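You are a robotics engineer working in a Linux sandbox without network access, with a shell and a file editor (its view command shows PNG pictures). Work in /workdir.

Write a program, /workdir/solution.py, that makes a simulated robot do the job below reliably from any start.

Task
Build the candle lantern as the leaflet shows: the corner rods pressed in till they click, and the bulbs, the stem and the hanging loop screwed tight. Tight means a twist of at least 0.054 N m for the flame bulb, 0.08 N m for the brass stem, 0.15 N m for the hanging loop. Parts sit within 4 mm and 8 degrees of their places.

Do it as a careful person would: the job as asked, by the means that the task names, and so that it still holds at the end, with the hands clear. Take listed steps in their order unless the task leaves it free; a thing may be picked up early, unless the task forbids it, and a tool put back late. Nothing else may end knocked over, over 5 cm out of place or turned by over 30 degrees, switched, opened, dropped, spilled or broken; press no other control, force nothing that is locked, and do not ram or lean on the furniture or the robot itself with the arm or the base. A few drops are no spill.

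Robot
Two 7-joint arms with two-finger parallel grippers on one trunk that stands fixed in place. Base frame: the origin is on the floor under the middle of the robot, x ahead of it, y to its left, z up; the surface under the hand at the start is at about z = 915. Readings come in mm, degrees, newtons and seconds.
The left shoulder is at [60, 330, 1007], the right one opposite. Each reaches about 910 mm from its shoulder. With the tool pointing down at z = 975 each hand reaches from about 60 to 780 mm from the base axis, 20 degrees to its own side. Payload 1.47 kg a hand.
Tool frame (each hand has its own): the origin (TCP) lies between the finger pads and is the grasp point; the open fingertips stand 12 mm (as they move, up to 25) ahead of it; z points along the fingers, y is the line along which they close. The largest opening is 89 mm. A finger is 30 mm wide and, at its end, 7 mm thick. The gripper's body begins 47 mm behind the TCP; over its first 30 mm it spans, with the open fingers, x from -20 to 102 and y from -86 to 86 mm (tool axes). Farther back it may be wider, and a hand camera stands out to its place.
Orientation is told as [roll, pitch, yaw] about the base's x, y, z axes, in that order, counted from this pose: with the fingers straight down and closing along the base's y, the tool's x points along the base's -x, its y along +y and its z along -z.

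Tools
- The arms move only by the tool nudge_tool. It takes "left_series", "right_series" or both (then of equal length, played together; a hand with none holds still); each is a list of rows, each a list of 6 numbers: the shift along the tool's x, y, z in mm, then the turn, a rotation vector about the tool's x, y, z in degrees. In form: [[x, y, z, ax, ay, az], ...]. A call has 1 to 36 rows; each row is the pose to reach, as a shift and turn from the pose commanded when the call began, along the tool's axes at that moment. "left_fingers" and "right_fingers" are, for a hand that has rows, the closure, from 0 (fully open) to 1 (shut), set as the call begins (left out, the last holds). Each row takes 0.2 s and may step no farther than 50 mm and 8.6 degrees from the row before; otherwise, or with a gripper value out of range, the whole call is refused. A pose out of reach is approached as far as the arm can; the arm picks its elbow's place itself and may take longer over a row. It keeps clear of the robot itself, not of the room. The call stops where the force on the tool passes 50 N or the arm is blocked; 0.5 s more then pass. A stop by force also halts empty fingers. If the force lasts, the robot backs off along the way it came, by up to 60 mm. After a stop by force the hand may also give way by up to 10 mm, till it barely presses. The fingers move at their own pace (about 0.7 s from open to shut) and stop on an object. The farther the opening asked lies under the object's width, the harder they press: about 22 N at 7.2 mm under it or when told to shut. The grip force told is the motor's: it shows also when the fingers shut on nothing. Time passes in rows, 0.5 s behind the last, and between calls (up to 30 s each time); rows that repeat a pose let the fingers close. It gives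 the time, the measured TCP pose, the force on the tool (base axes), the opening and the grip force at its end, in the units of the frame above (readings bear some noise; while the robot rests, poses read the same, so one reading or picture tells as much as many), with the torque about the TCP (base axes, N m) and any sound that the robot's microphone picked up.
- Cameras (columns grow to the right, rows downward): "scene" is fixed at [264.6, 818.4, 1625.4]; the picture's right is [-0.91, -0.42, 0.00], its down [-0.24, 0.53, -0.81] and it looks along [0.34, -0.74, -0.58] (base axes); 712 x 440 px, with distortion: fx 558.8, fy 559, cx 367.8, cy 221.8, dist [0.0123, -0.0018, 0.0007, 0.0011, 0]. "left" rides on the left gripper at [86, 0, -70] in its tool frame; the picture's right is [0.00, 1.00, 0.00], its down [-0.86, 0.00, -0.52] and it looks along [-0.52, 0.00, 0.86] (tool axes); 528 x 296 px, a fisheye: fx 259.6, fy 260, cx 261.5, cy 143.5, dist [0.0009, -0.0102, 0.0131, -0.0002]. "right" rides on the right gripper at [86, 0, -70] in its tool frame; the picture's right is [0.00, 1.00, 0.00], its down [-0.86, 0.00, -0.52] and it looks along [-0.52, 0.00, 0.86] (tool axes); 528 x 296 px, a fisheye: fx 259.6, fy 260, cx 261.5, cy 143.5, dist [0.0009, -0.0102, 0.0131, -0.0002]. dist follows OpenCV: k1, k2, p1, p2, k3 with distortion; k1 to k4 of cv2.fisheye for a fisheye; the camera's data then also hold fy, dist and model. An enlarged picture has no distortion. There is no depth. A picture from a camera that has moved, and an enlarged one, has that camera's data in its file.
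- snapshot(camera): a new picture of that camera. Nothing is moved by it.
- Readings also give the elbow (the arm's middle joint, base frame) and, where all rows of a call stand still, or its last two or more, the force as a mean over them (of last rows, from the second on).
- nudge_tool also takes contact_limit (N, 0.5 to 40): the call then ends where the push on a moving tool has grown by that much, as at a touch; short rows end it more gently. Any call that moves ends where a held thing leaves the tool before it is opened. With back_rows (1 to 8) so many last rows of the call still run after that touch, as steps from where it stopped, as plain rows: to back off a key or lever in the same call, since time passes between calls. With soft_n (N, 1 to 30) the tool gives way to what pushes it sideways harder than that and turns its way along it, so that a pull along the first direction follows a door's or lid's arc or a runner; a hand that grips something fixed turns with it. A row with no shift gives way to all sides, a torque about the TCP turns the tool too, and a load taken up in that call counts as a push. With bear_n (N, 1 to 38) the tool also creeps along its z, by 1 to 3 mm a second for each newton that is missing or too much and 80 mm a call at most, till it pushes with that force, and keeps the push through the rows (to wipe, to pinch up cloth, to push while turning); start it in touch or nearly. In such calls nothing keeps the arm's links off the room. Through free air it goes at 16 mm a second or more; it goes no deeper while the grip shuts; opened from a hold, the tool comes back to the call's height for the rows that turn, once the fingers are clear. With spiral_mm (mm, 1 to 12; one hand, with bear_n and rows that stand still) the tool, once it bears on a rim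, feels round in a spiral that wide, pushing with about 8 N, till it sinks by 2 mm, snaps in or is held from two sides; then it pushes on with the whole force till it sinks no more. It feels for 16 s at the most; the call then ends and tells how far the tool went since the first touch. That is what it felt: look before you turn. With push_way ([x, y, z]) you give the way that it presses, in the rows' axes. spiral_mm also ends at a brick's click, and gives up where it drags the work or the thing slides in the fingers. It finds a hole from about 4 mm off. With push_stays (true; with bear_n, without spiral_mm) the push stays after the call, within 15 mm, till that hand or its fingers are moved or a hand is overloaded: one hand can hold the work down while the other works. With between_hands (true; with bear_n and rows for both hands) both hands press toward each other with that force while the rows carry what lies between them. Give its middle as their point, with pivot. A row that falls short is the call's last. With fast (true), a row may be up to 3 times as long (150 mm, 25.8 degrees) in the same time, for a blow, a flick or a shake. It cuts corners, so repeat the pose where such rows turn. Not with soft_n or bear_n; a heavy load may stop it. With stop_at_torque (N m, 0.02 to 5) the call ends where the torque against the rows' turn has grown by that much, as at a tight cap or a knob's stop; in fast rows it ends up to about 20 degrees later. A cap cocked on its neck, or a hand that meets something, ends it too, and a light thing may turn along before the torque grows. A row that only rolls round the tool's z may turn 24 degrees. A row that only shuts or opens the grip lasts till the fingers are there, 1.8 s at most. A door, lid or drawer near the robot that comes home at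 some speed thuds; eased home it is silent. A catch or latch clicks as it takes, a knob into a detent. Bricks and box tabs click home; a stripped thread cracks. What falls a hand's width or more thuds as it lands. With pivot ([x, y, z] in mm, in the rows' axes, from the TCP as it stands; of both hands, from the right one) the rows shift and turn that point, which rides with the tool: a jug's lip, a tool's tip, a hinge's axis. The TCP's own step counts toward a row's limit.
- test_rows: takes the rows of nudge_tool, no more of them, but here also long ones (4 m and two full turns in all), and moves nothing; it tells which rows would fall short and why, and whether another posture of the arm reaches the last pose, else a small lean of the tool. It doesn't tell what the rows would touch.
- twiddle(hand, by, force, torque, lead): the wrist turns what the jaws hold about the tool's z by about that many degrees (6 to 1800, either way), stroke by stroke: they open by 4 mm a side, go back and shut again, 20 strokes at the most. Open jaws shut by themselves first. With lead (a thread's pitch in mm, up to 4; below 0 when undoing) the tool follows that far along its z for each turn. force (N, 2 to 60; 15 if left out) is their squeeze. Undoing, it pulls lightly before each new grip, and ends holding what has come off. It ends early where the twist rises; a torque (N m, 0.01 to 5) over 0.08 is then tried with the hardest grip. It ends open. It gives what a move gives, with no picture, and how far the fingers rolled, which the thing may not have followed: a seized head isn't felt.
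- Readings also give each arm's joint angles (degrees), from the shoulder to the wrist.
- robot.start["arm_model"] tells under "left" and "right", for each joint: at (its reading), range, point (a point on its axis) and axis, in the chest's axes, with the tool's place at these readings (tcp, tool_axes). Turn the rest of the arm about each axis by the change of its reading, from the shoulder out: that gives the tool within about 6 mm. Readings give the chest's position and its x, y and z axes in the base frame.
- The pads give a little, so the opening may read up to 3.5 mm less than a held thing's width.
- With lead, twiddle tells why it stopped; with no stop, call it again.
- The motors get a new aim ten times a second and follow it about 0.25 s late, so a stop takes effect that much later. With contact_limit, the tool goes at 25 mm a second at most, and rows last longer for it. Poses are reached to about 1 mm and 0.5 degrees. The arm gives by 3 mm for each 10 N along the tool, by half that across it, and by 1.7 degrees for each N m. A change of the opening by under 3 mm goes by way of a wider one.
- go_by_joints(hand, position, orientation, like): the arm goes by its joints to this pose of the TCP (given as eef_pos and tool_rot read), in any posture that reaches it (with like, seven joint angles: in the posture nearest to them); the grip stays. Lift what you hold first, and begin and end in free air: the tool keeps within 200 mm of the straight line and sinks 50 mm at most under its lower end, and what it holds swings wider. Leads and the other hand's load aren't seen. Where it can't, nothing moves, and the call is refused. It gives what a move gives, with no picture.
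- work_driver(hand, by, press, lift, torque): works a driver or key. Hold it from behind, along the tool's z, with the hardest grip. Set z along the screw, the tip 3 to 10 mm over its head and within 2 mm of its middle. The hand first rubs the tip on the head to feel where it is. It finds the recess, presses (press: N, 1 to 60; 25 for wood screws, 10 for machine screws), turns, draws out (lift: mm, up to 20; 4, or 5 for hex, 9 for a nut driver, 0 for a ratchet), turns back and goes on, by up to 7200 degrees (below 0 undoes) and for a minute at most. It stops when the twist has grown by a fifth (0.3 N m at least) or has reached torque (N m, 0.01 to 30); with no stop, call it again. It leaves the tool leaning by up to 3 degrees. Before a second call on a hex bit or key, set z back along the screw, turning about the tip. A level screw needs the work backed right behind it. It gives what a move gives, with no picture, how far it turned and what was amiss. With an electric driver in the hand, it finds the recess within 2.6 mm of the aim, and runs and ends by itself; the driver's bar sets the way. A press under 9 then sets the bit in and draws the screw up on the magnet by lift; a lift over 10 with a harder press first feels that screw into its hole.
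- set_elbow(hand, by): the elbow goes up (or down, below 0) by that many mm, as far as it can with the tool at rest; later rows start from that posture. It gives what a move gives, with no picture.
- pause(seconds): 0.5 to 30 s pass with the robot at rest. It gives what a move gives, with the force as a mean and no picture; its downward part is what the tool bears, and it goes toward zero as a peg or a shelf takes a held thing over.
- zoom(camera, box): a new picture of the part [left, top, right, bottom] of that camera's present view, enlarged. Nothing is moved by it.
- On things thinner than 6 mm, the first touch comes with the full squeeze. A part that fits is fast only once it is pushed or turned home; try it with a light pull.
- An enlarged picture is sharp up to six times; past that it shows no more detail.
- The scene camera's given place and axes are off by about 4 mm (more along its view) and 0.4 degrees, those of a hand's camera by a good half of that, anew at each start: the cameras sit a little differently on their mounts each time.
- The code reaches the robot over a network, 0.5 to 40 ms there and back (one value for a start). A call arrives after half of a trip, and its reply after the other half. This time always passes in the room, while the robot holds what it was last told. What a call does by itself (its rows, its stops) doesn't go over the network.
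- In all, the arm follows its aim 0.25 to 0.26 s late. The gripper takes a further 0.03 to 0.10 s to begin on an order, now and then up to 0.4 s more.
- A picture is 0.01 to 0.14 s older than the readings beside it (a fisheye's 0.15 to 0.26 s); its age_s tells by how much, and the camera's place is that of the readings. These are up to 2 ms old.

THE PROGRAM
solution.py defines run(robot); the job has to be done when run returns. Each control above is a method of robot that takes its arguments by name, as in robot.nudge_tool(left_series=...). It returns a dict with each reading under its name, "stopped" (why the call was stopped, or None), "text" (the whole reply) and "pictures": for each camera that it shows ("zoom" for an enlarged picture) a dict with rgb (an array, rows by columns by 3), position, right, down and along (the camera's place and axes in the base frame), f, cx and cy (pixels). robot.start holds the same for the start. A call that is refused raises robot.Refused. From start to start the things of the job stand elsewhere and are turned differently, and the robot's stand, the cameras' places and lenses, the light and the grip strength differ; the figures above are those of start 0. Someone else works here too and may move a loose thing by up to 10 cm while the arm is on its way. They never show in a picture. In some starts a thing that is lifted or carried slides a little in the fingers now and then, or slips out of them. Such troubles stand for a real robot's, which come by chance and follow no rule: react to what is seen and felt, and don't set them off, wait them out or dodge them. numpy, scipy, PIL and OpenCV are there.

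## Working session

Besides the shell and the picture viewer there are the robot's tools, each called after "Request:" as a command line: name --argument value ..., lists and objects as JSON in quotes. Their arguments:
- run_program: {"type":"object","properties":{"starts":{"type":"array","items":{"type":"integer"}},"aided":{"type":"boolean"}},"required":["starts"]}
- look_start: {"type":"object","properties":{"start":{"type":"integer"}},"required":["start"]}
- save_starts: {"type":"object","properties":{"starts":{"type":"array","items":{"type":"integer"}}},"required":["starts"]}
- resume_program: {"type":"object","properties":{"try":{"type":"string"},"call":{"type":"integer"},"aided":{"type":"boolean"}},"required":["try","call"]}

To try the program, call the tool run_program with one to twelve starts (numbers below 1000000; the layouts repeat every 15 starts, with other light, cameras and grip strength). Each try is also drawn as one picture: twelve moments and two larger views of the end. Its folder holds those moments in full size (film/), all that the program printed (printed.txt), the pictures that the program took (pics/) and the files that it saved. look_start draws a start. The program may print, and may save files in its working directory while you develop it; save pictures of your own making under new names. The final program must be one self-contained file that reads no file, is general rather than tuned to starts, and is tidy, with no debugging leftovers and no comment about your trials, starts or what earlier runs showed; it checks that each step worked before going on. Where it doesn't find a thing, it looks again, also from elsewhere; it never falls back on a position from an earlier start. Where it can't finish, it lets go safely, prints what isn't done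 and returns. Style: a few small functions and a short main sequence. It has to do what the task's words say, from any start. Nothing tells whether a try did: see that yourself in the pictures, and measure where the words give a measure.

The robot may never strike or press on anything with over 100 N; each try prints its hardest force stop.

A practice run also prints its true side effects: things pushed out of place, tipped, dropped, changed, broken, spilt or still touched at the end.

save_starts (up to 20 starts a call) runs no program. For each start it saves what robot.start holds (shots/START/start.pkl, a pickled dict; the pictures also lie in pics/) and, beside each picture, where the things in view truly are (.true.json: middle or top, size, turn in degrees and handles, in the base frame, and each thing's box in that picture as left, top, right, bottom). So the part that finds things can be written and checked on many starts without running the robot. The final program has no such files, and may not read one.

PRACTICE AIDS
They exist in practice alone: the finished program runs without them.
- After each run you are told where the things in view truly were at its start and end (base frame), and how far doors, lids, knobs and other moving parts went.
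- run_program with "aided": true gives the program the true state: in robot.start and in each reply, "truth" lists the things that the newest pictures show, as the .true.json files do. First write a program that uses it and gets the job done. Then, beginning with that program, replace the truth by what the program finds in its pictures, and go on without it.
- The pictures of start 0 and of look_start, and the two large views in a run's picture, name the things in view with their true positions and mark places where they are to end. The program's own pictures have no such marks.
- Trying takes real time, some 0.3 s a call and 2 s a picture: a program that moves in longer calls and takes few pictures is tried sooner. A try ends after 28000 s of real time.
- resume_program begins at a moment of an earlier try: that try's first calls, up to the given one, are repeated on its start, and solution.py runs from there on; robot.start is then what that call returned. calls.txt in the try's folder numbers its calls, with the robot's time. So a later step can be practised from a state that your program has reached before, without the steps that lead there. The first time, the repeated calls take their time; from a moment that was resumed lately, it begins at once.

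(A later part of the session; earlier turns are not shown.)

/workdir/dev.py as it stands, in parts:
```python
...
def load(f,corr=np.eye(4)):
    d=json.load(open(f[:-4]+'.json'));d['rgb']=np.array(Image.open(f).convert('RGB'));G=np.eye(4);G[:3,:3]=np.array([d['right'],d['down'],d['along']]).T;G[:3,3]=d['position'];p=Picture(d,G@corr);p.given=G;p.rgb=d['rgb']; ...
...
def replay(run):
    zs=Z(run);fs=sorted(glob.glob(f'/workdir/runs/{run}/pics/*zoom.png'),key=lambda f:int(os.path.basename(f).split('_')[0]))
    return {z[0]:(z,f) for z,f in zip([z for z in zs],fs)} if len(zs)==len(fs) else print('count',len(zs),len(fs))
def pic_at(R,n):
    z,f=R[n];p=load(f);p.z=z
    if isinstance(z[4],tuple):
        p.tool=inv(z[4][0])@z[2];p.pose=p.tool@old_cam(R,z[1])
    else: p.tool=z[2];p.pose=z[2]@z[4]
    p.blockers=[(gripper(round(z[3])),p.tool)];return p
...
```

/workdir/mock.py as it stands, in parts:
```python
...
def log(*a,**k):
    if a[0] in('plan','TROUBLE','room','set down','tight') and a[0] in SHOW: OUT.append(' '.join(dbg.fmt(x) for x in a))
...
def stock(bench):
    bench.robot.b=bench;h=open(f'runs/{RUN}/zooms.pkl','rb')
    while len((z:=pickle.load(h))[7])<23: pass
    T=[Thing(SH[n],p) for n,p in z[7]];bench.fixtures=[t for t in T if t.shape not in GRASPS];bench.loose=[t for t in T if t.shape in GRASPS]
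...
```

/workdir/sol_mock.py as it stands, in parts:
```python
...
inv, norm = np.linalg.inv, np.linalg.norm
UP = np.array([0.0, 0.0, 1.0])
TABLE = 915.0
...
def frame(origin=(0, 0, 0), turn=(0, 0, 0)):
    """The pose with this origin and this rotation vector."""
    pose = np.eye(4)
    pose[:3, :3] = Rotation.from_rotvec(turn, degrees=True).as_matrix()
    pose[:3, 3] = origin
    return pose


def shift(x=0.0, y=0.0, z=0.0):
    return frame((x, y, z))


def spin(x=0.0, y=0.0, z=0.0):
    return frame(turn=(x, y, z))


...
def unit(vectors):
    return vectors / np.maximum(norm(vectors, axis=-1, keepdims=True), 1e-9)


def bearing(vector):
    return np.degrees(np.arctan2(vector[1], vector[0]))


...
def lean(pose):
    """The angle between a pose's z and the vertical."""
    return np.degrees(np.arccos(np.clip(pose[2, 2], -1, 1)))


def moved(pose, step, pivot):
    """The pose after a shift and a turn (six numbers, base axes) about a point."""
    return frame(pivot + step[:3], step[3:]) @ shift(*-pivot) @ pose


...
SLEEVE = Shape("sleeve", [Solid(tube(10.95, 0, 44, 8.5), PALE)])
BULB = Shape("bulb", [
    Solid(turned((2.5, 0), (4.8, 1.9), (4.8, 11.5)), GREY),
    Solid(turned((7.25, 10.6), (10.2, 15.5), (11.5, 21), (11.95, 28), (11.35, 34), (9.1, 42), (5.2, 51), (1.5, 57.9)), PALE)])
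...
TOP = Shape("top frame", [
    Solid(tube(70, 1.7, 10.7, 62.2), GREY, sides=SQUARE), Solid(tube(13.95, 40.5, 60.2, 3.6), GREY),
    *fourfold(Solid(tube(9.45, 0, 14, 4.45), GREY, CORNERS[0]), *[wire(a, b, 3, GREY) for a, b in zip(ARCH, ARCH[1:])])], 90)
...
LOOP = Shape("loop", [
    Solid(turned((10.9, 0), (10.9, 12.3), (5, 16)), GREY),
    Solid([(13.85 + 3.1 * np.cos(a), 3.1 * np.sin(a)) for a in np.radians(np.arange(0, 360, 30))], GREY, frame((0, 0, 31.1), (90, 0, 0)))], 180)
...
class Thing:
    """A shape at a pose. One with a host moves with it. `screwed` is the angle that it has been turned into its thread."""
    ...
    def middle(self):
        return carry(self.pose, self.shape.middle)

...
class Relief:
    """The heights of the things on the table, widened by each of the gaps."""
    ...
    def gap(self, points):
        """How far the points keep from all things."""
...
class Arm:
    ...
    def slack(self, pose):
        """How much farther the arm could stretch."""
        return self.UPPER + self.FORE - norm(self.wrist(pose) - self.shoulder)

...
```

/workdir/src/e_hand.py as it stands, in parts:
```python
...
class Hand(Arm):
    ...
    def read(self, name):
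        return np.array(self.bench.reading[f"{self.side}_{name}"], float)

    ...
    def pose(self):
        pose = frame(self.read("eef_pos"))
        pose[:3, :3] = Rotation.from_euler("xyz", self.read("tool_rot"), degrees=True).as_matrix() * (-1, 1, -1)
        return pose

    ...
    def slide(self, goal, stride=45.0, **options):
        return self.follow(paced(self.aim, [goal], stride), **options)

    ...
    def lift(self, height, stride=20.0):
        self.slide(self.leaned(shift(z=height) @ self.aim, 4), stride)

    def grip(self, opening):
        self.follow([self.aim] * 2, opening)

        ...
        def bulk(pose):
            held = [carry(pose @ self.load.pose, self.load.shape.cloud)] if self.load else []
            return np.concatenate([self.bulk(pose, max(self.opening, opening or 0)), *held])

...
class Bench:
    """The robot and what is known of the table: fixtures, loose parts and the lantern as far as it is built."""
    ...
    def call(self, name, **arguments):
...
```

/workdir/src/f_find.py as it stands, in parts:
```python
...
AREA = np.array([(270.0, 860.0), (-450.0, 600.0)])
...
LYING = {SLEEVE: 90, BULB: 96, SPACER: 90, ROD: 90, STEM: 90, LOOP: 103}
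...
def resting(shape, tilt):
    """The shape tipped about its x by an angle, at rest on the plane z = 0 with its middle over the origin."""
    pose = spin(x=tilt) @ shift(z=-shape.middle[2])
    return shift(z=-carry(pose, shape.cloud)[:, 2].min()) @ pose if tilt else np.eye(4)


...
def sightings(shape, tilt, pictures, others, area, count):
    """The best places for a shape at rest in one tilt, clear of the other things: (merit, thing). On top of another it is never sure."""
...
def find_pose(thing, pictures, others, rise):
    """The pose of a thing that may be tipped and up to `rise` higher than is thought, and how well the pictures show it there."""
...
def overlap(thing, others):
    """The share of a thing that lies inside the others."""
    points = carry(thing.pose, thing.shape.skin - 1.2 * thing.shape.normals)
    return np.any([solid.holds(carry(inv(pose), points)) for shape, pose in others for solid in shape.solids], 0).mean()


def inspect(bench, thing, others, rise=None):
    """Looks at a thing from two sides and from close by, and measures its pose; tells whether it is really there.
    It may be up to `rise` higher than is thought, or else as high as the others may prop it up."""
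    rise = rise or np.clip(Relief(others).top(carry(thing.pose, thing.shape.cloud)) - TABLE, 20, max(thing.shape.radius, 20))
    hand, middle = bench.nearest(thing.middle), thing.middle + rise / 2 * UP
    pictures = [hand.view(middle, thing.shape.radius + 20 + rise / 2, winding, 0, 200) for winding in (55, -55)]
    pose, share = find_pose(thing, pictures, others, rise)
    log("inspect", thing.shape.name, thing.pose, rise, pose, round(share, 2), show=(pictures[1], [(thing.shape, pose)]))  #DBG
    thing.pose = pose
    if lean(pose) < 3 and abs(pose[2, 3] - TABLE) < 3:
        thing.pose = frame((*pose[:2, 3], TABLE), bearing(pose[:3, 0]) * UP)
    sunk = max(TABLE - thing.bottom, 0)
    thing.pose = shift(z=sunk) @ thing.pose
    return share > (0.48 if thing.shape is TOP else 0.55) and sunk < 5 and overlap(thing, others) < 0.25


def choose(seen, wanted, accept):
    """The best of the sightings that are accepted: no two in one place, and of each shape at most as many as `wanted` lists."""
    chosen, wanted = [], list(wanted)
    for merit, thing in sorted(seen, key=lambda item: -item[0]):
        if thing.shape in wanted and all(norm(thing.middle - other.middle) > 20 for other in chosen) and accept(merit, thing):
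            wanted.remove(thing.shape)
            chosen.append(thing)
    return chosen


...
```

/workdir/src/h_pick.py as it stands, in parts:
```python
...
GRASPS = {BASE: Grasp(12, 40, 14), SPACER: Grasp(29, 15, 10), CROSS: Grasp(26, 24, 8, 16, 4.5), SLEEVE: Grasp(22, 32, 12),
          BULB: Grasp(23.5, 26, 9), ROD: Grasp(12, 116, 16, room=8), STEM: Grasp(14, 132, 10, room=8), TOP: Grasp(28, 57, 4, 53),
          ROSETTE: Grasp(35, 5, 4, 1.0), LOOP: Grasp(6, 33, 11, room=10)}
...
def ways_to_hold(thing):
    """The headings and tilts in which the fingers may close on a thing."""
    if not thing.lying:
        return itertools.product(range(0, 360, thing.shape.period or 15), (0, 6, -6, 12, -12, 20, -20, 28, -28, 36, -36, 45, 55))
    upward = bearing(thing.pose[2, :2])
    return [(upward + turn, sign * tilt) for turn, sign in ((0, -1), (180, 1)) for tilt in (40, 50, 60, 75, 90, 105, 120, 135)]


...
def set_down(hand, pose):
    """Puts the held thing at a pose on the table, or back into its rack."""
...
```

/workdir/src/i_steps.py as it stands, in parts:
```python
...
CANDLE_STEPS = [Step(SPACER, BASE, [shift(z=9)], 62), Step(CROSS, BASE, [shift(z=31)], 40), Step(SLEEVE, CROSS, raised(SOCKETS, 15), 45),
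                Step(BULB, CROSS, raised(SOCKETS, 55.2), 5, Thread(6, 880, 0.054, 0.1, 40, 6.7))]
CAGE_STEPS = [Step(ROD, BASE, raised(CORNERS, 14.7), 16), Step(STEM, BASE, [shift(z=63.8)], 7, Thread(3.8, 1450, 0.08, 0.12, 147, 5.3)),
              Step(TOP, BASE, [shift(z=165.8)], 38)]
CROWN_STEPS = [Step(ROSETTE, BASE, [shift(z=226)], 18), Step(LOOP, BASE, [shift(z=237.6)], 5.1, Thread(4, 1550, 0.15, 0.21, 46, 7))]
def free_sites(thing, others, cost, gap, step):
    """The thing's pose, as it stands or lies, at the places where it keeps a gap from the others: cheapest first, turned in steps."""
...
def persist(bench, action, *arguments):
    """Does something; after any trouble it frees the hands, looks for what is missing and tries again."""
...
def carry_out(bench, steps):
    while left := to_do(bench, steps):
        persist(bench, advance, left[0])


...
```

```bash
cd /workdir; python3 - <<'E'
def sub(f,a,b,n=1):
    s=open(f).read();assert s.count(a)==n,(f,a,s.count(a));open(f,'w').write(s.replace(a,b))
f='src/h_pick.py'
sub(f,'''    upward = bearing(thing.pose[2, :2])
    return [(upward + turn, sign * tilt) for turn, sign in ((0, -1), (180, 1)) for tilt in (40, 50, 60, 75, 90, 105, 120, 135)]''','''    upward, tilts = bearing(thing.pose[2, :2]), [tilt for tilt in (40, 50, 60, 75, 90, 105, 120, 135) if tilt > lean(thing.pose) - 58]
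    return [(upward + turn, sign * tilt) for turn, sign in ((0, -1), (180, 1)) for tilt in tilts]''')
E
python3 build.py; cat m3.txt | cut -c1-300; cat > t.py <<'E'
from dev import *
R=replay('031_start132')
pics=[pic_at(R,k) for k in (519,521,523)]
SH={v.name:v for v in globals().values() if isinstance(v,Shape)}
T=[Thing(SH[n],p) for n,p in pics[1].z[7] if n!='loop']
t=time.time()
area=np.array([332.,202])[:,None]+(-130,130)
seen=[i for tilt in (0,103) for i in sightings(LOOP,tilt,pics,T,area,4)]
print(time.time()-t,[(round(m,2),*th.middle[:2].round(),round(lean(th.pose))) for m,th in seen])
th=max(seen,key=lambda i:i[0])[1]
t=time.time();pose,share=find_pose(th,[pic_at(R,k) for k in (525,527)],T,20);print(time.time()-t,pose,share,lean(pose),Thing(LOOP,pose).bottom)
ks=[k for k in sorted(R) if 535<k<577];print(ks)
pics=[pic_at(R,k) for k in ks]
t=time.time();seen=[i for tilt in (0,103) for i in sightings(LOOP,tilt,pics,T,AREA,4)]
print(time.time()-t,[(round(m,2),*th.middle[:2].round(),round(lean(th.pose))) for m,th in seen])
E
python3 t.py
```

```text
== 17 69s 'The lantern is built.' moves ['loop', 'bulb'] low ['bulb 14.1 right 90 -75 <483.5,-153.6,14.8 y66.8 l96.0>', 'bulb 14.9 left 270 120 <736.0,14.2,14.8 y66.8 l96.0>'] []
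== 52 81s 'The lantern is built.' moves ['bulb'] low ['bulb 12.9 right 15 45 <720.1,-44.4,0.0 y73.9 l0.0>', 'bulb 14.2 right 270 105 <730.6,-287.3,14.8 y156.0 l96.0>', 'bulb 18.4 left 90 -40 <530.3,-276.9,14.8 y-159.0 l96.0>'] []
== 65 105s 'The lantern is built.' moves ['base', 'rosette', 'bulb'] low ['bulb 11.2 right 270 120 <771.5,-168.7,14.8 y89.1 l96.0>', 'bulb 15.9 right 270 60 <540.5,-221.2,14.8 y-0.9 l96.0>'] []
== 71 79s 'The lantern is built.' moves ['rosette', 'bulb'] low ['bulb 14.9 right 270 105 <733.6,-274.3,14.8 y32.8 l96.0>', 'bulb 17.3 right 90 -50 <531.1,-181.9,14.8 y-12.2 l96.0>'] []
5.029039144515991 [(np.float64(0.61), np.float64(341.0), np.float64(232.0), 0), (np.float64(0.7), np.float64(359.0), np.float64(243.0), 0), (np.float64(0.62), np.float64(447.0), np.float64(138.0), 0), (np.float64(0.5), np.float64(271.0), np.float64(253.0), 0), (np.float64(1.08), np.float64(354.0), np.float64(240.0), 103), (np.float64(0.36), np.float64(258.0), np.float64(245.0), 103), (np.float64(0.36), np.float64(256.0), np.float64(323.0), 103), (np.float64(0.39), np.float64(442.0), np.float64(98.0), 103)]
1.0304787158966064 [[ -0.56   0.25   0.79 334.34]
 [  0.83   0.14   0.54 226.75]
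 [  0.02   0.96  -0.28 927.28]
 [  0.     0.     0.     1.  ]] 0.60032916 106.30040695662748 911.6541941031205
[537, 539, 541, 543, 545, 547, 549, 552, 554, 558, 562, 564, 566, 568, 570, 575]
52.80241537094116 [(np.float64(0.79), np.float64(431.0), np.float64(69.0), 0), (np.float64(0.92), np.float64(438.0), np.float64(85.0), 0), (np.float64(0.9), np.float64(445.0), np.float64(119.0), 0), (np.float64(0.34), np.float64(858.0), np.float64(98.0), 0), (np.float64(1.15), np.float64(354.0), np.float64(240.0), 103), (np.float64(0.5), np.float64(517.0), np.float64(19.0), 103), (np.float64(0.16), np.float64(830.0), np.float64(260.0), 103), (np.float64(0.44), np.float64(510.0), np.float64(171.0), 103)]
```

```bash
cd /workdir; python3 - <<'E'
f='src/f_find.py'
s=open(f).read()
a=s.index("    thing.pose = pose\n    if lean(pose) < 3");b=s.index("def choose(")
s=s[:a]+'''    seen, faint = Thing(thing.shape, pose), thing.shape is TOP or (thing.shape is LOOP and thing.lying)
    thing.pose = grounded(seen)
    return share > (0.48 if faint else 0.55) and seen.bottom > TABLE - 6 and overlap(thing, others) < 0.25


'''+s[b:]
s=s.replace('''def inspect(bench''','''def grounded(thing):
    """A measured thing's pose, raised out of the table, and exactly at rest on it if it is nearly so."""
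    for tilt in {0, LYING.get(thing.shape, 0)}:
        if thing.bottom < TABLE + 3 and np.radians(abs(lean(thing.pose) - tilt)) * thing.shape.radius < 4.5:
            heading = bearing(thing.pose[:3, 2]) + 90 if tilt else bearing(thing.pose[:3, 0])
            return frame((*thing.middle[:2], TABLE), heading * UP) @ resting(thing.shape, tilt)
    return shift(z=max(TABLE - thing.bottom, 0)) @ thing.pose


def inspect(bench''')
open(f,'w').write(s)
E
cat > exp/loop.py <<'E'


EXP=dict(trial=0,seed=0,force=None,top=None)
_ways,_line_up,_lower=ways_to_hold,line_up,lower
def ways_to_hold(thing):
    w=list(_ways(thing))
    if EXP['force'] and thing.shape is BULB: w=[x for x in w if abs(x[1]) in EXP['force']] or w
    return w
def release(hand):
    load,hand.load=hand.load,None;w=hand.grasp.width
    hand.grip(w+(24 if load.shape is LOOP else 6));hand.bench.call('pause',seconds=1.5)
    log('TESTDROP',load.shape.name,hand.pose@load.pose)
    hand.load=load;hand.grip(max(w-10,0))
def line_up(hand,host,seats,entry,hover):
    if hand.load.shape is LOOP and hand.grasp is GRASPS[LOOP] and EXP['trial']<3:
        EXP['trial']+=1;r=np.random.default_rng(EXP['seed']+EXP['trial'])
        p=hand.pose@hand.load.pose;a=r.choice([-48,48])
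        goal=moved(hand.pose,np.r_[0,0,TABLE+28-p[2,3],a*unit(hand.pose[:3,0]*(1,1,0))],p[:3,3])
        rel=Relief(hand.bench.things)
        if rel.gap(hand.bulk(goal,30))<9 or hand.slack(goal)<5: goal=moved(hand.pose,np.r_[0,0,TABLE+28-p[2,3],-a*unit(hand.pose[:3,0]*(1,1,0))],p[:3,3])
        hand.slide(goal);release(hand)
    r=_line_up(hand,host,seats,entry,hover)
    if hand.load.shape is TOP and EXP['top']:
        dx,EXP['top']=EXP['top'],None
        hand.slide(shift(*dx)@hand.aim);release(hand)
    return r
def run(robot):
    bench=Bench(robot);EXP['seed']=int(abs(robot.start['left_eef_pos'][0])*10)
    try:
        persist(bench,take_stock);persist(bench,place_base);persist(bench,make_room)
        carry_out(bench,CANDLE_STEPS[:2])
        lying=[t for t in bench.stock(BULB) if t.lying]
        if lying:
            EXP['force']=(120,135);persist(bench,relocate,lying[0],bench.lantern[0].middle);EXP['force']=None
            persist(bench,advance,CANDLE_STEPS[3])
        if EXP['seed']%2:
            EXP['force']=(55,);persist(bench,advance,CANDLE_STEPS[3]);EXP['force']=None
        elif not lying: EXP['top']=[(9,6,-10),(0,14,-5),(-22,10,0)][EXP['seed']%3]
        for t in list(bench.loose):
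            if t.shape in (BULB,SLEEVE) and norm(t.middle-bench.stock(LOOP)[0].middle)<130: persist(bench,relocate,t,bench.stock(LOOP)[0].middle)
        persist(bench,make_room)
        carry_out(bench,CAGE_STEPS+CROWN_STEPS[:1])
        while EXP['trial']<2:
            thing=persist(bench,add_part,CROWN_STEPS[1]);log('LOOP PLACED')
            hand=persist(bench,come_over,thing,46,40);hand.grip(0);log('regrip',hand.opening)
            bench.lantern.remove(thing);free=Thing(LOOP,thing.pose)
            hand.load,hand.grasp,hand.origin=Thing(LOOP,inv(hand.pose)@thing.pose),GRASPS[LOOP],free
            hand.lift(40);c=bench.lantern[0].middle;aim=np.array([(400,-120,TABLE),(430,330,TABLE),(380,280,TABLE)][(EXP['seed']+EXP['trial'])%3])
            site=next(free_sites(Thing(LOOP,frame(aim)),bench.things,lambda p:3*max(230-norm((p-c)[:2]),0)+.5*norm(p-aim),30,45))
            set_down(hand,site@spin(z=EXP['seed']%180))
        carry_out(bench,CROWN_STEPS)
        print('done')
    except Trouble as trouble: print('gave up',trouble)
    persist(bench,retire)
E
python3 build.py; python3 mock.py 026_start70 | cut -c1-900; python3 build.py exp/loop.py; python3 -c "import solution"
```

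```text
The lantern is built.
== 70 63 s
base 30.7 left 0 0; set down base <390.0,150.0,-5.9 y-1.2 l0.0> [-0.4 -0.1 0.3]; rosette 27.1 left 330 20; set down rosette <405.0,-90.0,-4.0 y3.7 l0.0> [-0.4 -0.1 0.3]; spacer 32.6 left 345 0; cross 28.2 left 0 0; sleeve 30 right 45 0; sleeve 30 right 15 0; sleeve 29.9 right 0 0; sleeve 21.8 right 15 36; bulb 30.3 left 300 0; bulb 30.2 left 270 0; bulb 29.8 right 135 0; bulb 23.5 right 15 28; rod 30.8 right 60 0; rod 30.9 right 0 0; rod 30.7 right 60 0; rod 26.7 right 315 12; stem 31.6 right 45 0; top frame 32 left 0 0; rosette 31.3 left 300 0; loop 30.4 left 0 0
```

Request:
run_program --starts '[120,123,126,121,124,125,127,132]' --aided true

```text
start 120: the program ran to its end; ended at 1285 s after 718 calls; force stops 0; side effects: none; picture: runs/032_start120/film.png
truly, at the start (base frame, mm): lantern base middle [600.0, 50.0, 951.0], turned -171.0 degrees; brass spacer middle [586.0, 245.0, 926.0], turned 155.0 degrees; candle arm cross middle [676.0, 362.0, 945.0], turned 72.0 degrees; candle sleeve middle [344.0, 124.0, 937.0], turned -101.0 degrees; candle sleeve middle [754.0, -149.0, 937.0], turned 163.0 degrees; candle sleeve middle [324.0, -123.0, 937.0], turned 28.0 degrees; candle sleeve middle [534.0, -293.0, 937.0], turned -87.0 degrees; arched top frame middle [440.0, 296.0, 945.0], turned -89.0 degrees; brass rosette middle [385.0, 61.0, 919.0], turned 153.0 degrees; flame bulb middle [389.0, 66.0, 934.0], turned 35.0 degrees; corner rod middle [596.0, -131.0, 1004.0], turned -174.0 degrees; flame bulb middle [491.0, -214.0, 944.0], turned -177.0 degrees; corner rod middle [601.0, -180.0, 1004.0], turned -174.0 degrees; flame bulb middle [413.0, -68.0, 944.0], turned -41.0 degrees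; corner rod middle [606.0, -230.0, 1004.0], turned -174.0 degrees; flame bulb middle [469.0, 49.0, 944.0], turned -50.0 degrees
truly, at the end (base frame, mm): lantern base middle [540.0, 130.0, 951.0], turned 38.0 degrees; brass spacer middle [540.0, 129.0, 935.0], turned 75.0 degrees; candle arm cross middle [540.0, 130.0, 976.0], turned -53.0 degrees; candle sleeve middle [344.0, 124.0, 937.0], turned -101.0 degrees; candle sleeve middle [754.0, -149.0, 937.0], turned 163.0 degrees; candle sleeve middle [371.0, 20.0, 937.0], turned 41.0 degrees; candle sleeve middle [534.0, -293.0, 937.0], turned -87.0 degrees; arched top frame middle [540.0, 129.0, 1111.0], turned -142.0 degrees; brass rosette middle [540.0, 129.0, 1145.0], turned -107.0 degrees; flame bulb middle [513.0, 166.0, 1024.0], turned -167.0 degrees; corner rod middle [528.0, 37.0, 1012.0], turned 160.0 degrees; flame bulb middle [491.0, -214.0, 944.0], turned -177.0 degrees; corner rod middle [447.0, 142.0, 1012.0], turned 171.0 degrees; flame bulb middle [413.0, -68.0, 944.0], turned -41.0 degrees; corner rod middle [632.0, 118.0, 1012.0], turned -67.0 degrees; flame bulb middle [469.0, 49.0, 944.0], turned -50.0 degrees
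Trying again: the base is not where it was.
Trying again: the loop slipped out of the fingers.
Trying again: the loop slipped out of the fingers.
Trying again: the loop slipped out of the fingers.
done

start 123: the program ran to its end; ended at 1073 s after 579 calls; force stops 0; side effects: none; picture: runs/032_start123/film.png
truly, at the start (base frame, mm): lantern base middle [654.0, -26.0, 951.0], turned 67.0 degrees; brass spacer middle [506.0, 0.0, 926.0], turned 11.0 degrees; candle arm cross middle [664.0, 307.0, 945.0], turned -131.0 degrees; candle sleeve middle [698.0, -260.0, 937.0], turned -114.0 degrees; candle sleeve middle [403.0, -69.0, 937.0], turned -74.0 degrees; candle sleeve middle [520.0, -183.0, 937.0], turned 13.0 degrees; candle sleeve middle [331.0, -244.0, 937.0], turned -7.0 degrees; arched top frame middle [455.0, 290.0, 945.0], turned -99.0 degrees; brass rosette middle [518.0, -83.0, 919.0], turned 173.0 degrees; flame bulb middle [336.0, -364.0, 926.0], turned -79.0 degrees; corner rod middle [592.0, -205.0, 1004.0], turned 180.0 degrees; flame bulb middle [513.0, -264.0, 944.0], turned 168.0 degrees; corner rod middle [592.0, -255.0, 1004.0], turned 180.0 degrees; flame bulb middle [501.0, -369.0, 944.0], turned -60.0 degrees; corner rod middle [592.0, -305.0, 1004.0], turned 180.0 degrees; flame bulb middle [368.0, -162.0, 944.0], turned -81.0 degrees
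truly, at the end (base frame, mm): lantern base middle [429.0, 70.0, 951.0], turned -139.0 degrees; brass spacer middle [430.0, 70.0, 935.0], turned 9.0 degrees; candle arm cross middle [429.0, 70.0, 976.0], turned -141.0 degrees; candle sleeve middle [698.0, -260.0, 937.0], turned -114.0 degrees; candle sleeve middle [403.0, -69.0, 937.0], turned -74.0 degrees; candle sleeve middle [520.0, -183.0, 937.0], turned 13.0 degrees; candle sleeve middle [331.0, -244.0, 937.0], turned -7.0 degrees; arched top frame middle [429.0, 69.0, 1111.0], turned -140.0 degrees; brass rosette middle [429.0, 70.0, 1145.0], turned -174.0 degrees; flame bulb middle [394.0, 41.0, 1024.0], turned -66.0 degrees; corner rod middle [422.0, -23.0, 1012.0], turned 155.0 degrees; flame bulb middle [513.0, -264.0, 944.0], turned 168.0 degrees; corner rod middle [336.0, 77.0, 1012.0], turned 174.0 degrees; flame bulb middle [501.0, -369.0, 944.0], turned -60.0 degrees; corner rod middle [523.0, 63.0, 1012.0], turned 158.0 degrees; flame bulb middle [368.0, -162.0, 944.0], turned -81.0 degrees
Trying again: the loop slipped out of the fingers.
Trying again: the loop slipped out of the fingers.
Trying again: the loop slipped out of the fingers.
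done

start 126: the program ran to its end; ended at 1190 s after 546 calls; force stops 0; side effects: none; picture: runs/032_start126/film.png
truly, at the start (base frame, mm): lantern base middle [542.0, 41.0, 951.0], turned -89.0 degrees; brass spacer middle [693.0, -35.0, 926.0], turned 93.0 degrees; candle arm cross middle [631.0, 358.0, 945.0], turned 170.0 degrees; candle sleeve middle [582.0, -79.0, 937.0], turned 35.0 degrees; candle sleeve middle [753.0, -11.0, 937.0], turned -5.0 degrees; candle sleeve middle [510.0, -197.0, 937.0], turned 96.0 degrees; candle sleeve middle [583.0, -204.0, 937.0], turned -136.0 degrees; arched top frame middle [435.0, 288.0, 945.0], turned 167.0 degrees; brass rosette middle [397.0, 156.0, 919.0], turned 178.0 degrees; flame bulb middle [478.0, 184.0, 926.0], turned 97.0 degrees; corner rod middle [652.0, -151.0, 1004.0], turned -179.0 degrees; flame bulb middle [296.0, 62.0, 944.0], turned -143.0 degrees; corner rod middle [652.0, -201.0, 1004.0], turned -179.0 degrees; flame bulb middle [535.0, -88.0, 944.0], turned 179.0 degrees; corner rod middle [653.0, -251.0, 1004.0], turned -179.0 degrees; flame bulb middle [583.0, -289.0, 944.0], turned -143.0 degrees
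truly, at the end (base frame, mm): lantern base middle [485.0, 35.0, 951.0], turned -89.0 degrees; brass spacer middle [486.0, 36.0, 935.0], turned 158.0 degrees; candle arm cross middle [486.0, 35.0, 976.0], turned 177.0 degrees; candle sleeve middle [582.0, -79.0, 937.0], turned 35.0 degrees; candle sleeve middle [753.0, -11.0, 937.0], turned -5.0 degrees; candle sleeve middle [510.0, -197.0, 937.0], turned 96.0 degrees; candle sleeve middle [583.0, -204.0, 937.0], turned -136.0 degrees; arched top frame middle [485.0, 35.0, 1111.0], turned -179.0 degrees; brass rosette middle [485.0, 35.0, 1145.0], turned -141.0 degrees; flame bulb middle [488.0, 81.0, 1024.0], turned -133.0 degrees; corner rod middle [550.0, 103.0, 1012.0], turned -148.0 degrees; flame bulb middle [296.0, 62.0, 944.0], turned -143.0 degrees; corner rod middle [421.0, -32.0, 1012.0], turned 161.0 degrees; flame bulb middle [535.0, -88.0, 944.0], turned 179.0 degrees; corner rod middle [418.0, 100.0, 1012.0], turned 165.0 degrees; flame bulb middle [583.0, -289.0, 944.0], turned -143.0 degrees
Trying again: the loop slipped out of the fingers.
Trying again: the loop slipped out of the fingers.
Trying again: no hand can take the loop to its place.
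Trying again: no hand can take the loop to its place.
Trying again: no hand can take the loop to its place.
Trying again: no hand can take the loop to its place.
Trying again: no hand can take the loop to its place.
gave up no hand can take the loop to its place

start 121: the program ran to its end; ended at 1129 s after 645 calls; force stops 0; side effects: none; picture: runs/032_start121/film.png
truly, at the start (base frame, mm): lantern base middle [616.0, 57.0, 951.0], turned 82.0 degrees; brass spacer middle [494.0, 198.0, 926.0], turned 133.0 degrees; candle arm cross middle [662.0, 321.0, 945.0], turned -59.0 degrees; candle sleeve middle [391.0, 33.0, 937.0], turned -101.0 degrees; candle sleeve middle [471.0, -57.0, 937.0], turned 62.0 degrees; candle sleeve middle [487.0, -128.0, 937.0], turned 65.0 degrees; candle sleeve middle [581.0, -360.0, 937.0], turned -158.0 degrees; arched top frame middle [433.0, 357.0, 945.0], turned 3.0 degrees; brass rosette middle [480.0, 30.0, 919.0], turned 2.0 degrees; flame bulb middle [390.0, -67.0, 944.0], turned 160.0 degrees; corner rod middle [697.0, -124.0, 1004.0], turned 178.0 degrees; flame bulb middle [338.0, -276.0, 944.0], turned -55.0 degrees; corner rod middle [696.0, -173.0, 1004.0], turned 178.0 degrees; flame bulb middle [507.0, -263.0, 944.0], turned -76.0 degrees; corner rod middle [695.0, -223.0, 1004.0], turned 178.0 degrees; flame bulb middle [489.0, -325.0, 944.0], turned -93.0 degrees
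truly, at the end (base frame, mm): lantern base middle [389.0, 137.0, 951.0], turned 93.0 degrees; brass spacer middle [389.0, 136.0, 935.0], turned 123.0 degrees; candle arm cross middle [389.0, 137.0, 976.0], turned -87.0 degrees; candle sleeve middle [391.0, 33.0, 937.0], turned -101.0 degrees; candle sleeve middle [471.0, -57.0, 937.0], turned 62.0 degrees; candle sleeve middle [487.0, -128.0, 937.0], turned 65.0 degrees; candle sleeve middle [581.0, -360.0, 937.0], turned -158.0 degrees; arched top frame middle [389.0, 137.0, 1111.0], turned 3.0 degrees; brass rosette middle [389.0, 137.0, 1145.0], turned -49.0 degrees; flame bulb middle [509.0, 165.0, 944.0], turned -170.0 degrees; corner rod middle [451.0, 207.0, 1012.0], turned -121.0 degrees; flame bulb middle [338.0, -276.0, 944.0], turned -55.0 degrees; corner rod middle [320.0, 199.0, 1012.0], turned -177.0 degrees; flame bulb middle [507.0, -263.0, 944.0], turned -76.0 degrees; corner rod middle [327.0, 67.0, 1012.0], turned 174.0 degrees; flame bulb middle [489.0, -325.0, 944.0], turned -93.0 degrees
Trying again: the base is not where it was.
Trying again: the top frame is not where it was.
Trying again: the top frame slipped out of the fingers.
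Trying again: the left hand was stopped on its way: stopped in row 12 (left hand): the arm was blocked (forearm on something outside); the commanded pose is now the measured one.
Trying again: the loop slipped out of the fingers.
Trying again: the loop slipped out of the fingers.
Trying again: the loop slipped out of the fingers.
done

start 124: the program crashed; ended at 1021 s after 557 calls; force stops 0; side effects: none; picture: runs/032_start124/film.png
truly, at the start (base frame, mm): lantern base middle [522.0, 114.0, 951.0], turned 168.0 degrees; brass spacer middle [604.0, 253.0, 926.0], turned -86.0 degrees; candle arm cross middle [614.0, 398.0, 945.0], turned -88.0 degrees; candle sleeve middle [482.0, 259.0, 937.0], turned -160.0 degrees; candle sleeve middle [346.0, -27.0, 937.0], turned -31.0 degrees; candle sleeve middle [371.0, 95.0, 937.0], turned -177.0 degrees; candle sleeve middle [754.0, -180.0, 937.0], turned -163.0 degrees; arched top frame middle [420.0, 412.0, 945.0], turned -140.0 degrees; brass rosette middle [332.0, 218.0, 919.0], turned 140.0 degrees; flame bulb middle [713.0, 78.0, 944.0], turned -175.0 degrees; corner rod middle [631.0, -53.0, 1004.0], turned 180.0 degrees; flame bulb middle [305.0, 97.0, 944.0], turned 147.0 degrees; corner rod middle [630.0, -103.0, 1004.0], turned 180.0 degrees; flame bulb middle [324.0, -113.0, 944.0], turned 94.0 degrees; corner rod middle [630.0, -153.0, 1004.0], turned 180.0 degrees; flame bulb middle [529.0, -105.0, 944.0], turned 23.0 degrees
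truly, at the end (base frame, mm): lantern base middle [523.0, 114.0, 951.0], turned 167.0 degrees; brass spacer middle [524.0, 114.0, 935.0], turned -173.0 degrees; candle arm cross middle [523.0, 114.0, 976.0], turned -105.0 degrees; candle sleeve middle [401.0, 150.0, 937.0], turned -24.0 degrees; candle sleeve middle [346.0, -27.0, 937.0], turned -31.0 degrees; candle sleeve middle [371.0, 95.0, 937.0], turned -177.0 degrees; candle sleeve middle [754.0, -180.0, 937.0], turned -163.0 degrees; arched top frame middle [525.0, 118.0, 1133.0], turned 166.0 degrees; brass rosette middle [478.0, -47.0, 919.0], turned 102.0 degrees; flame bulb middle [713.0, 78.0, 944.0], turned -175.0 degrees; corner rod middle [602.0, 163.0, 1012.0], turned -167.0 degrees; flame bulb middle [478.0, 125.0, 1024.0], turned -48.0 degrees; corner rod middle [474.0, 193.0, 1012.0], turned -180.0 degrees; flame bulb middle [324.0, -113.0, 944.0], turned 94.0 degrees; corner rod middle [572.0, 34.0, 1012.0], turned 153.0 degrees; flame bulb middle [529.0, -105.0, 944.0], turned 23.0 degrees
Trying again: the loop slipped out of the fingers.
Trying again: the base is not where it was.
Trying again: the base is not where it was.
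Trying again: the left hand was stopped on its way: it fell short.
Trying again: the base is not where it was.
Trying again: the left hand was stopped on its way: it fell short.
Trying again: the fingers did not close on the loop.
gave up the left hand was stopped on its way: it fell short
Trying again: the left hand was stopped on its way: it fell short.
Trying again: the left hand was stopped on its way: it fell short.
Trying again: the left hand was stopped on its way: it fell short.
Trying again: the left hand was stopped on its way: it fell short.
Trying again: the left hand was stopped on its way: it fell short.
Trying again: the left hand was stopped on its way: it fell short.
Trying again: the left hand was stopped on its way: it fell short.
Traceback (most recent call last):
  File "solution.py", line 1769, in run
    persist(bench,retire)
    ~~~~~~~^^^^^^^^^^^^^^
  File "solution.py", line 1681, in persist
    raise trouble
  File "solution.py", line 1677, in persist
    return action(bench, *arguments)
  File "solution.py", line 1693, in retire
    hand.park()
    ~~~~~~~~~^^
  File "solution.py", line 756, in park
    self.travel(goal)
    ~~~~~~~~~~~^^^^^^
  File "solution.py", line 748, in travel
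    raise Trouble(f"the {self.side} hand was stopped on its way: {stop}")
<run_path>.Trouble: the left hand was stopped on its way: it fell short

start 125: the program crashed; ended at 1430 s after 781 calls; force stops 0; side effects: none; picture: runs/032_start125/film.png
truly, at the start (base frame, mm): lantern base middle [530.0, 119.0, 951.0], turned -89.0 degrees; brass spacer middle [669.0, 151.0, 926.0], turned 139.0 degrees; candle arm cross middle [670.0, 373.0, 945.0], turned 10.0 degrees; candle sleeve middle [390.0, -265.0, 937.0], turned -44.0 degrees; candle sleeve middle [482.0, -118.0, 937.0], turned 132.0 degrees; candle sleeve middle [704.0, 42.0, 937.0], turned 100.0 degrees; candle sleeve middle [328.0, -197.0, 937.0], turned -96.0 degrees; arched top frame middle [501.0, 368.0, 945.0], turned 93.0 degrees; brass rosette middle [362.0, 188.0, 919.0], turned 143.0 degrees; flame bulb middle [385.0, 251.0, 944.0], turned -154.0 degrees; corner rod middle [599.0, -36.0, 1004.0], turned -171.0 degrees; flame bulb middle [532.0, -224.0, 944.0], turned -25.0 degrees; corner rod middle [607.0, -85.0, 1004.0], turned -171.0 degrees; flame bulb middle [418.0, 14.0, 944.0], turned -64.0 degrees; corner rod middle [615.0, -135.0, 1004.0], turned -171.0 degrees; flame bulb middle [328.0, -6.0, 944.0], turned -101.0 degrees
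truly, at the end (base frame, mm): lantern base middle [524.0, 101.0, 951.0], turned -78.0 degrees; brass spacer middle [525.0, 101.0, 935.0], turned 168.0 degrees; candle arm cross middle [524.0, 100.0, 976.0], turned 9.0 degrees; candle sleeve middle [390.0, -265.0, 937.0], turned -44.0 degrees; candle sleeve middle [482.0, -118.0, 937.0], turned 132.0 degrees; candle sleeve middle [704.0, 42.0, 937.0], turned 100.0 degrees; candle sleeve middle [328.0, -197.0, 937.0], turned -96.0 degrees; arched top frame middle [524.0, 101.0, 1111.0], turned 101.0 degrees; brass rosette middle [524.0, 101.0, 1145.0], turned -180.0 degrees; flame bulb middle [517.0, 146.0, 1024.0], turned 23.0 degrees; corner rod middle [576.0, 179.0, 1012.0], turned -129.0 degrees; flame bulb middle [532.0, -224.0, 944.0], turned -25.0 degrees; corner rod middle [446.0, 152.0, 1012.0], turned -167.0 degrees; flame bulb middle [510.0, -167.0, 944.0], turned 175.0 degrees; corner rod middle [602.0, 49.0, 1012.0], turned -172.0 degrees; flame bulb middle [481.0, -250.0, 944.0], turned -131.0 degrees
Trying again: the spacer slipped out of the fingers.
Trying again: the loop slipped out of the fingers.
Trying again: the base is not where it was.
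Trying again: the base is not where it was.
Trying again: the base is not where it was.
Trying again: the base is not where it was.
Trying again: the loop slipped out of the fingers.
Trying again: the base is not where it was.
Trying again: the left hand was stopped on its way: it fell short.
Trying again: the left hand was stopped on its way: it fell short.
Trying again: the left hand was stopped on its way: it fell short.
Trying again: the left hand was stopped on its way: it fell short.
Trying again: the left hand was stopped on its way: it fell short.
Trying again: the left hand was stopped on its way: it fell short.
Trying again: the left hand was stopped on its way: it fell short.
gave up the left hand was stopped on its way: it fell short
Trying again: the left hand was stopped on its way: it fell short.
Trying again: the left hand was stopped on its way: it fell short.
Trying again: the left hand was stopped on its way: it fell short.
Trying again: the left hand was stopped on its way: it fell short.
Trying again: the left hand was stopped on its way: it fell short.
Trying again: the left hand was stopped on its way: it fell short.
Trying again: the left hand was stopped on its way: it fell short.
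Traceback (most recent call last):
  File "solution.py", line 1769, in run
    persist(bench,retire)
    ~~~~~~~^^^^^^^^^^^^^^
  File "solution.py", line 1681, in persist
    raise trouble
  File "solution.py", line 1677, in persist
    return action(bench, *arguments)
  File "solution.py", line 1693, in retire
    hand.park()
    ~~~~~~~~~^^
  File "solution.py", line 756, in park
    self.travel(goal)
    ~~~~~~~~~~~^^^^^^
  File "solution.py", line 748, in travel
    raise Trouble(f"the {self.side} hand was stopped on its way: {stop}")
<run_path>.Trouble: the left hand was stopped on its way: it fell short

start 127: the program ran to its end; ended at 818 s after 423 calls; force stops 0; side effects: none; picture: runs/032_start127/film.png
truly, at the start (base frame, mm): lantern base middle [622.0, 30.0, 951.0], turned -80.0 degrees; brass spacer middle [343.0, 177.0, 926.0], turned -87.0 degrees; candle arm cross middle [681.0, 252.0, 945.0], turned -162.0 degrees; candle sleeve middle [540.0, -357.0, 937.0], turned 35.0 degrees; candle sleeve middle [423.0, -11.0, 937.0], turned -160.0 degrees; candle sleeve middle [492.0, -132.0, 937.0], turned -10.0 degrees; candle sleeve middle [457.0, -360.0, 937.0], turned -24.0 degrees; arched top frame middle [450.0, 349.0, 945.0], turned 163.0 degrees; brass rosette middle [453.0, 140.0, 919.0], turned -94.0 degrees; flame bulb middle [340.0, -149.0, 944.0], turned -43.0 degrees; corner rod middle [640.0, -125.0, 1004.0], turned 180.0 degrees; flame bulb middle [544.0, -97.0, 944.0], turned 19.0 degrees; corner rod middle [640.0, -175.0, 1004.0], turned 180.0 degrees; flame bulb middle [354.0, -47.0, 944.0], turned 165.0 degrees; corner rod middle [640.0, -225.0, 1004.0], turned 180.0 degrees; flame bulb middle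 [721.0, -260.0, 944.0], turned 81.0 degrees
truly, at the end (base frame, mm): lantern base middle [514.0, 38.0, 951.0], turned -161.0 degrees; brass spacer middle [514.0, 38.0, 935.0], turned -137.0 degrees; candle arm cross middle [514.0, 38.0, 976.0], turned 109.0 degrees; candle sleeve middle [540.0, -357.0, 937.0], turned 35.0 degrees; candle sleeve middle [423.0, -11.0, 937.0], turned -160.0 degrees; candle sleeve middle [492.0, -132.0, 937.0], turned -10.0 degrees; candle sleeve middle [457.0, -360.0, 937.0], turned -24.0 degrees; arched top frame middle [514.0, 37.0, 1111.0], turned 19.0 degrees; brass rosette middle [514.0, 38.0, 1145.0], turned 178.0 degrees; flame bulb middle [340.0, -149.0, 944.0], turned -43.0 degrees; corner rod middle [555.0, 122.0, 1012.0], turned -160.0 degrees; flame bulb middle [544.0, -97.0, 944.0], turned 19.0 degrees; corner rod middle [599.0, -3.0, 1012.0], turned 153.0 degrees; flame bulb middle [354.0, -47.0, 944.0], turned 165.0 degrees; corner rod middle [430.0, 78.0, 1012.0], turned 172.0 degrees; flame bulb middle [721.0, -260.0, 944.0], turned 81.0 degrees
Trying again: the top frame slipped out of the fingers.
Trying again: the loop slipped out of the fingers.
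Trying again: the loop slipped out of the fingers.
Trying again: the loop slipped out of the fingers.
gave up the loop slipped out of the fingers

start 132: the program ran to its end; ended at 1013 s after 604 calls; force stops 0; side effects: none; picture: runs/032_start132/film.png
truly, at the start (base frame, mm): lantern base middle [514.0, 94.0, 951.0], turned -102.0 degrees; brass spacer middle [603.0, 231.0, 926.0], turned -118.0 degrees; candle arm cross middle [659.0, 378.0, 945.0], turned 70.0 degrees; candle sleeve middle [355.0, -264.0, 937.0], turned 145.0 degrees; candle sleeve middle [344.0, 143.0, 937.0], turned 84.0 degrees; candle sleeve middle [732.0, 88.0, 937.0], turned 10.0 degrees; candle sleeve middle [518.0, -258.0, 937.0], turned 84.0 degrees; arched top frame middle [405.0, 339.0, 945.0], turned -163.0 degrees; brass rosette middle [539.0, 229.0, 919.0], turned 166.0 degrees; flame bulb middle [513.0, -323.0, 944.0], turned -161.0 degrees; corner rod middle [626.0, -44.0, 1004.0], turned 179.0 degrees; flame bulb middle [333.0, -36.0, 944.0], turned 141.0 degrees; corner rod middle [625.0, -94.0, 1004.0], turned 179.0 degrees; flame bulb middle [521.0, -181.0, 944.0], turned 66.0 degrees; corner rod middle [623.0, -144.0, 1004.0], turned 179.0 degrees; flame bulb middle [512.0, -127.0, 944.0], turned 67.0 degrees
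truly, at the end (base frame, mm): lantern base middle [514.0, 94.0, 951.0], turned -102.0 degrees; brass spacer middle [514.0, 94.0, 935.0], turned 152.0 degrees; candle arm cross middle [514.0, 94.0, 976.0], turned 78.0 degrees; candle sleeve middle [355.0, -264.0, 937.0], turned 145.0 degrees; candle sleeve middle [410.0, -25.0, 937.0], turned 69.0 degrees; candle sleeve middle [732.0, 88.0, 937.0], turned 10.0 degrees; candle sleeve middle [518.0, -258.0, 937.0], turned 84.0 degrees; arched top frame middle [514.0, 94.0, 1111.0], turned 168.0 degrees; brass rosette middle [514.0, 94.0, 1145.0], turned -27.0 degrees; flame bulb middle [513.0, -323.0, 944.0], turned -161.0 degrees; corner rod middle [592.0, 145.0, 1012.0], turned -164.0 degrees; flame bulb middle [333.0, -36.0, 944.0], turned 141.0 degrees; corner rod middle [463.0, 172.0, 1012.0], turned -177.0 degrees; flame bulb middle [521.0, -181.0, 944.0], turned 66.0 degrees; corner rod middle [565.0, 16.0, 1012.0], turned 160.0 degrees; flame bulb middle [512.0, -127.0, 944.0], turned 67.0 degrees
Trying again: the top frame slipped out of the fingers.
Trying again: the loop slipped out of the fingers.
Trying again: the loop slipped out of the fingers.
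Trying again: the loop slipped out of the fingers.
Trying again: the loop slipped out of the fingers.
done
```

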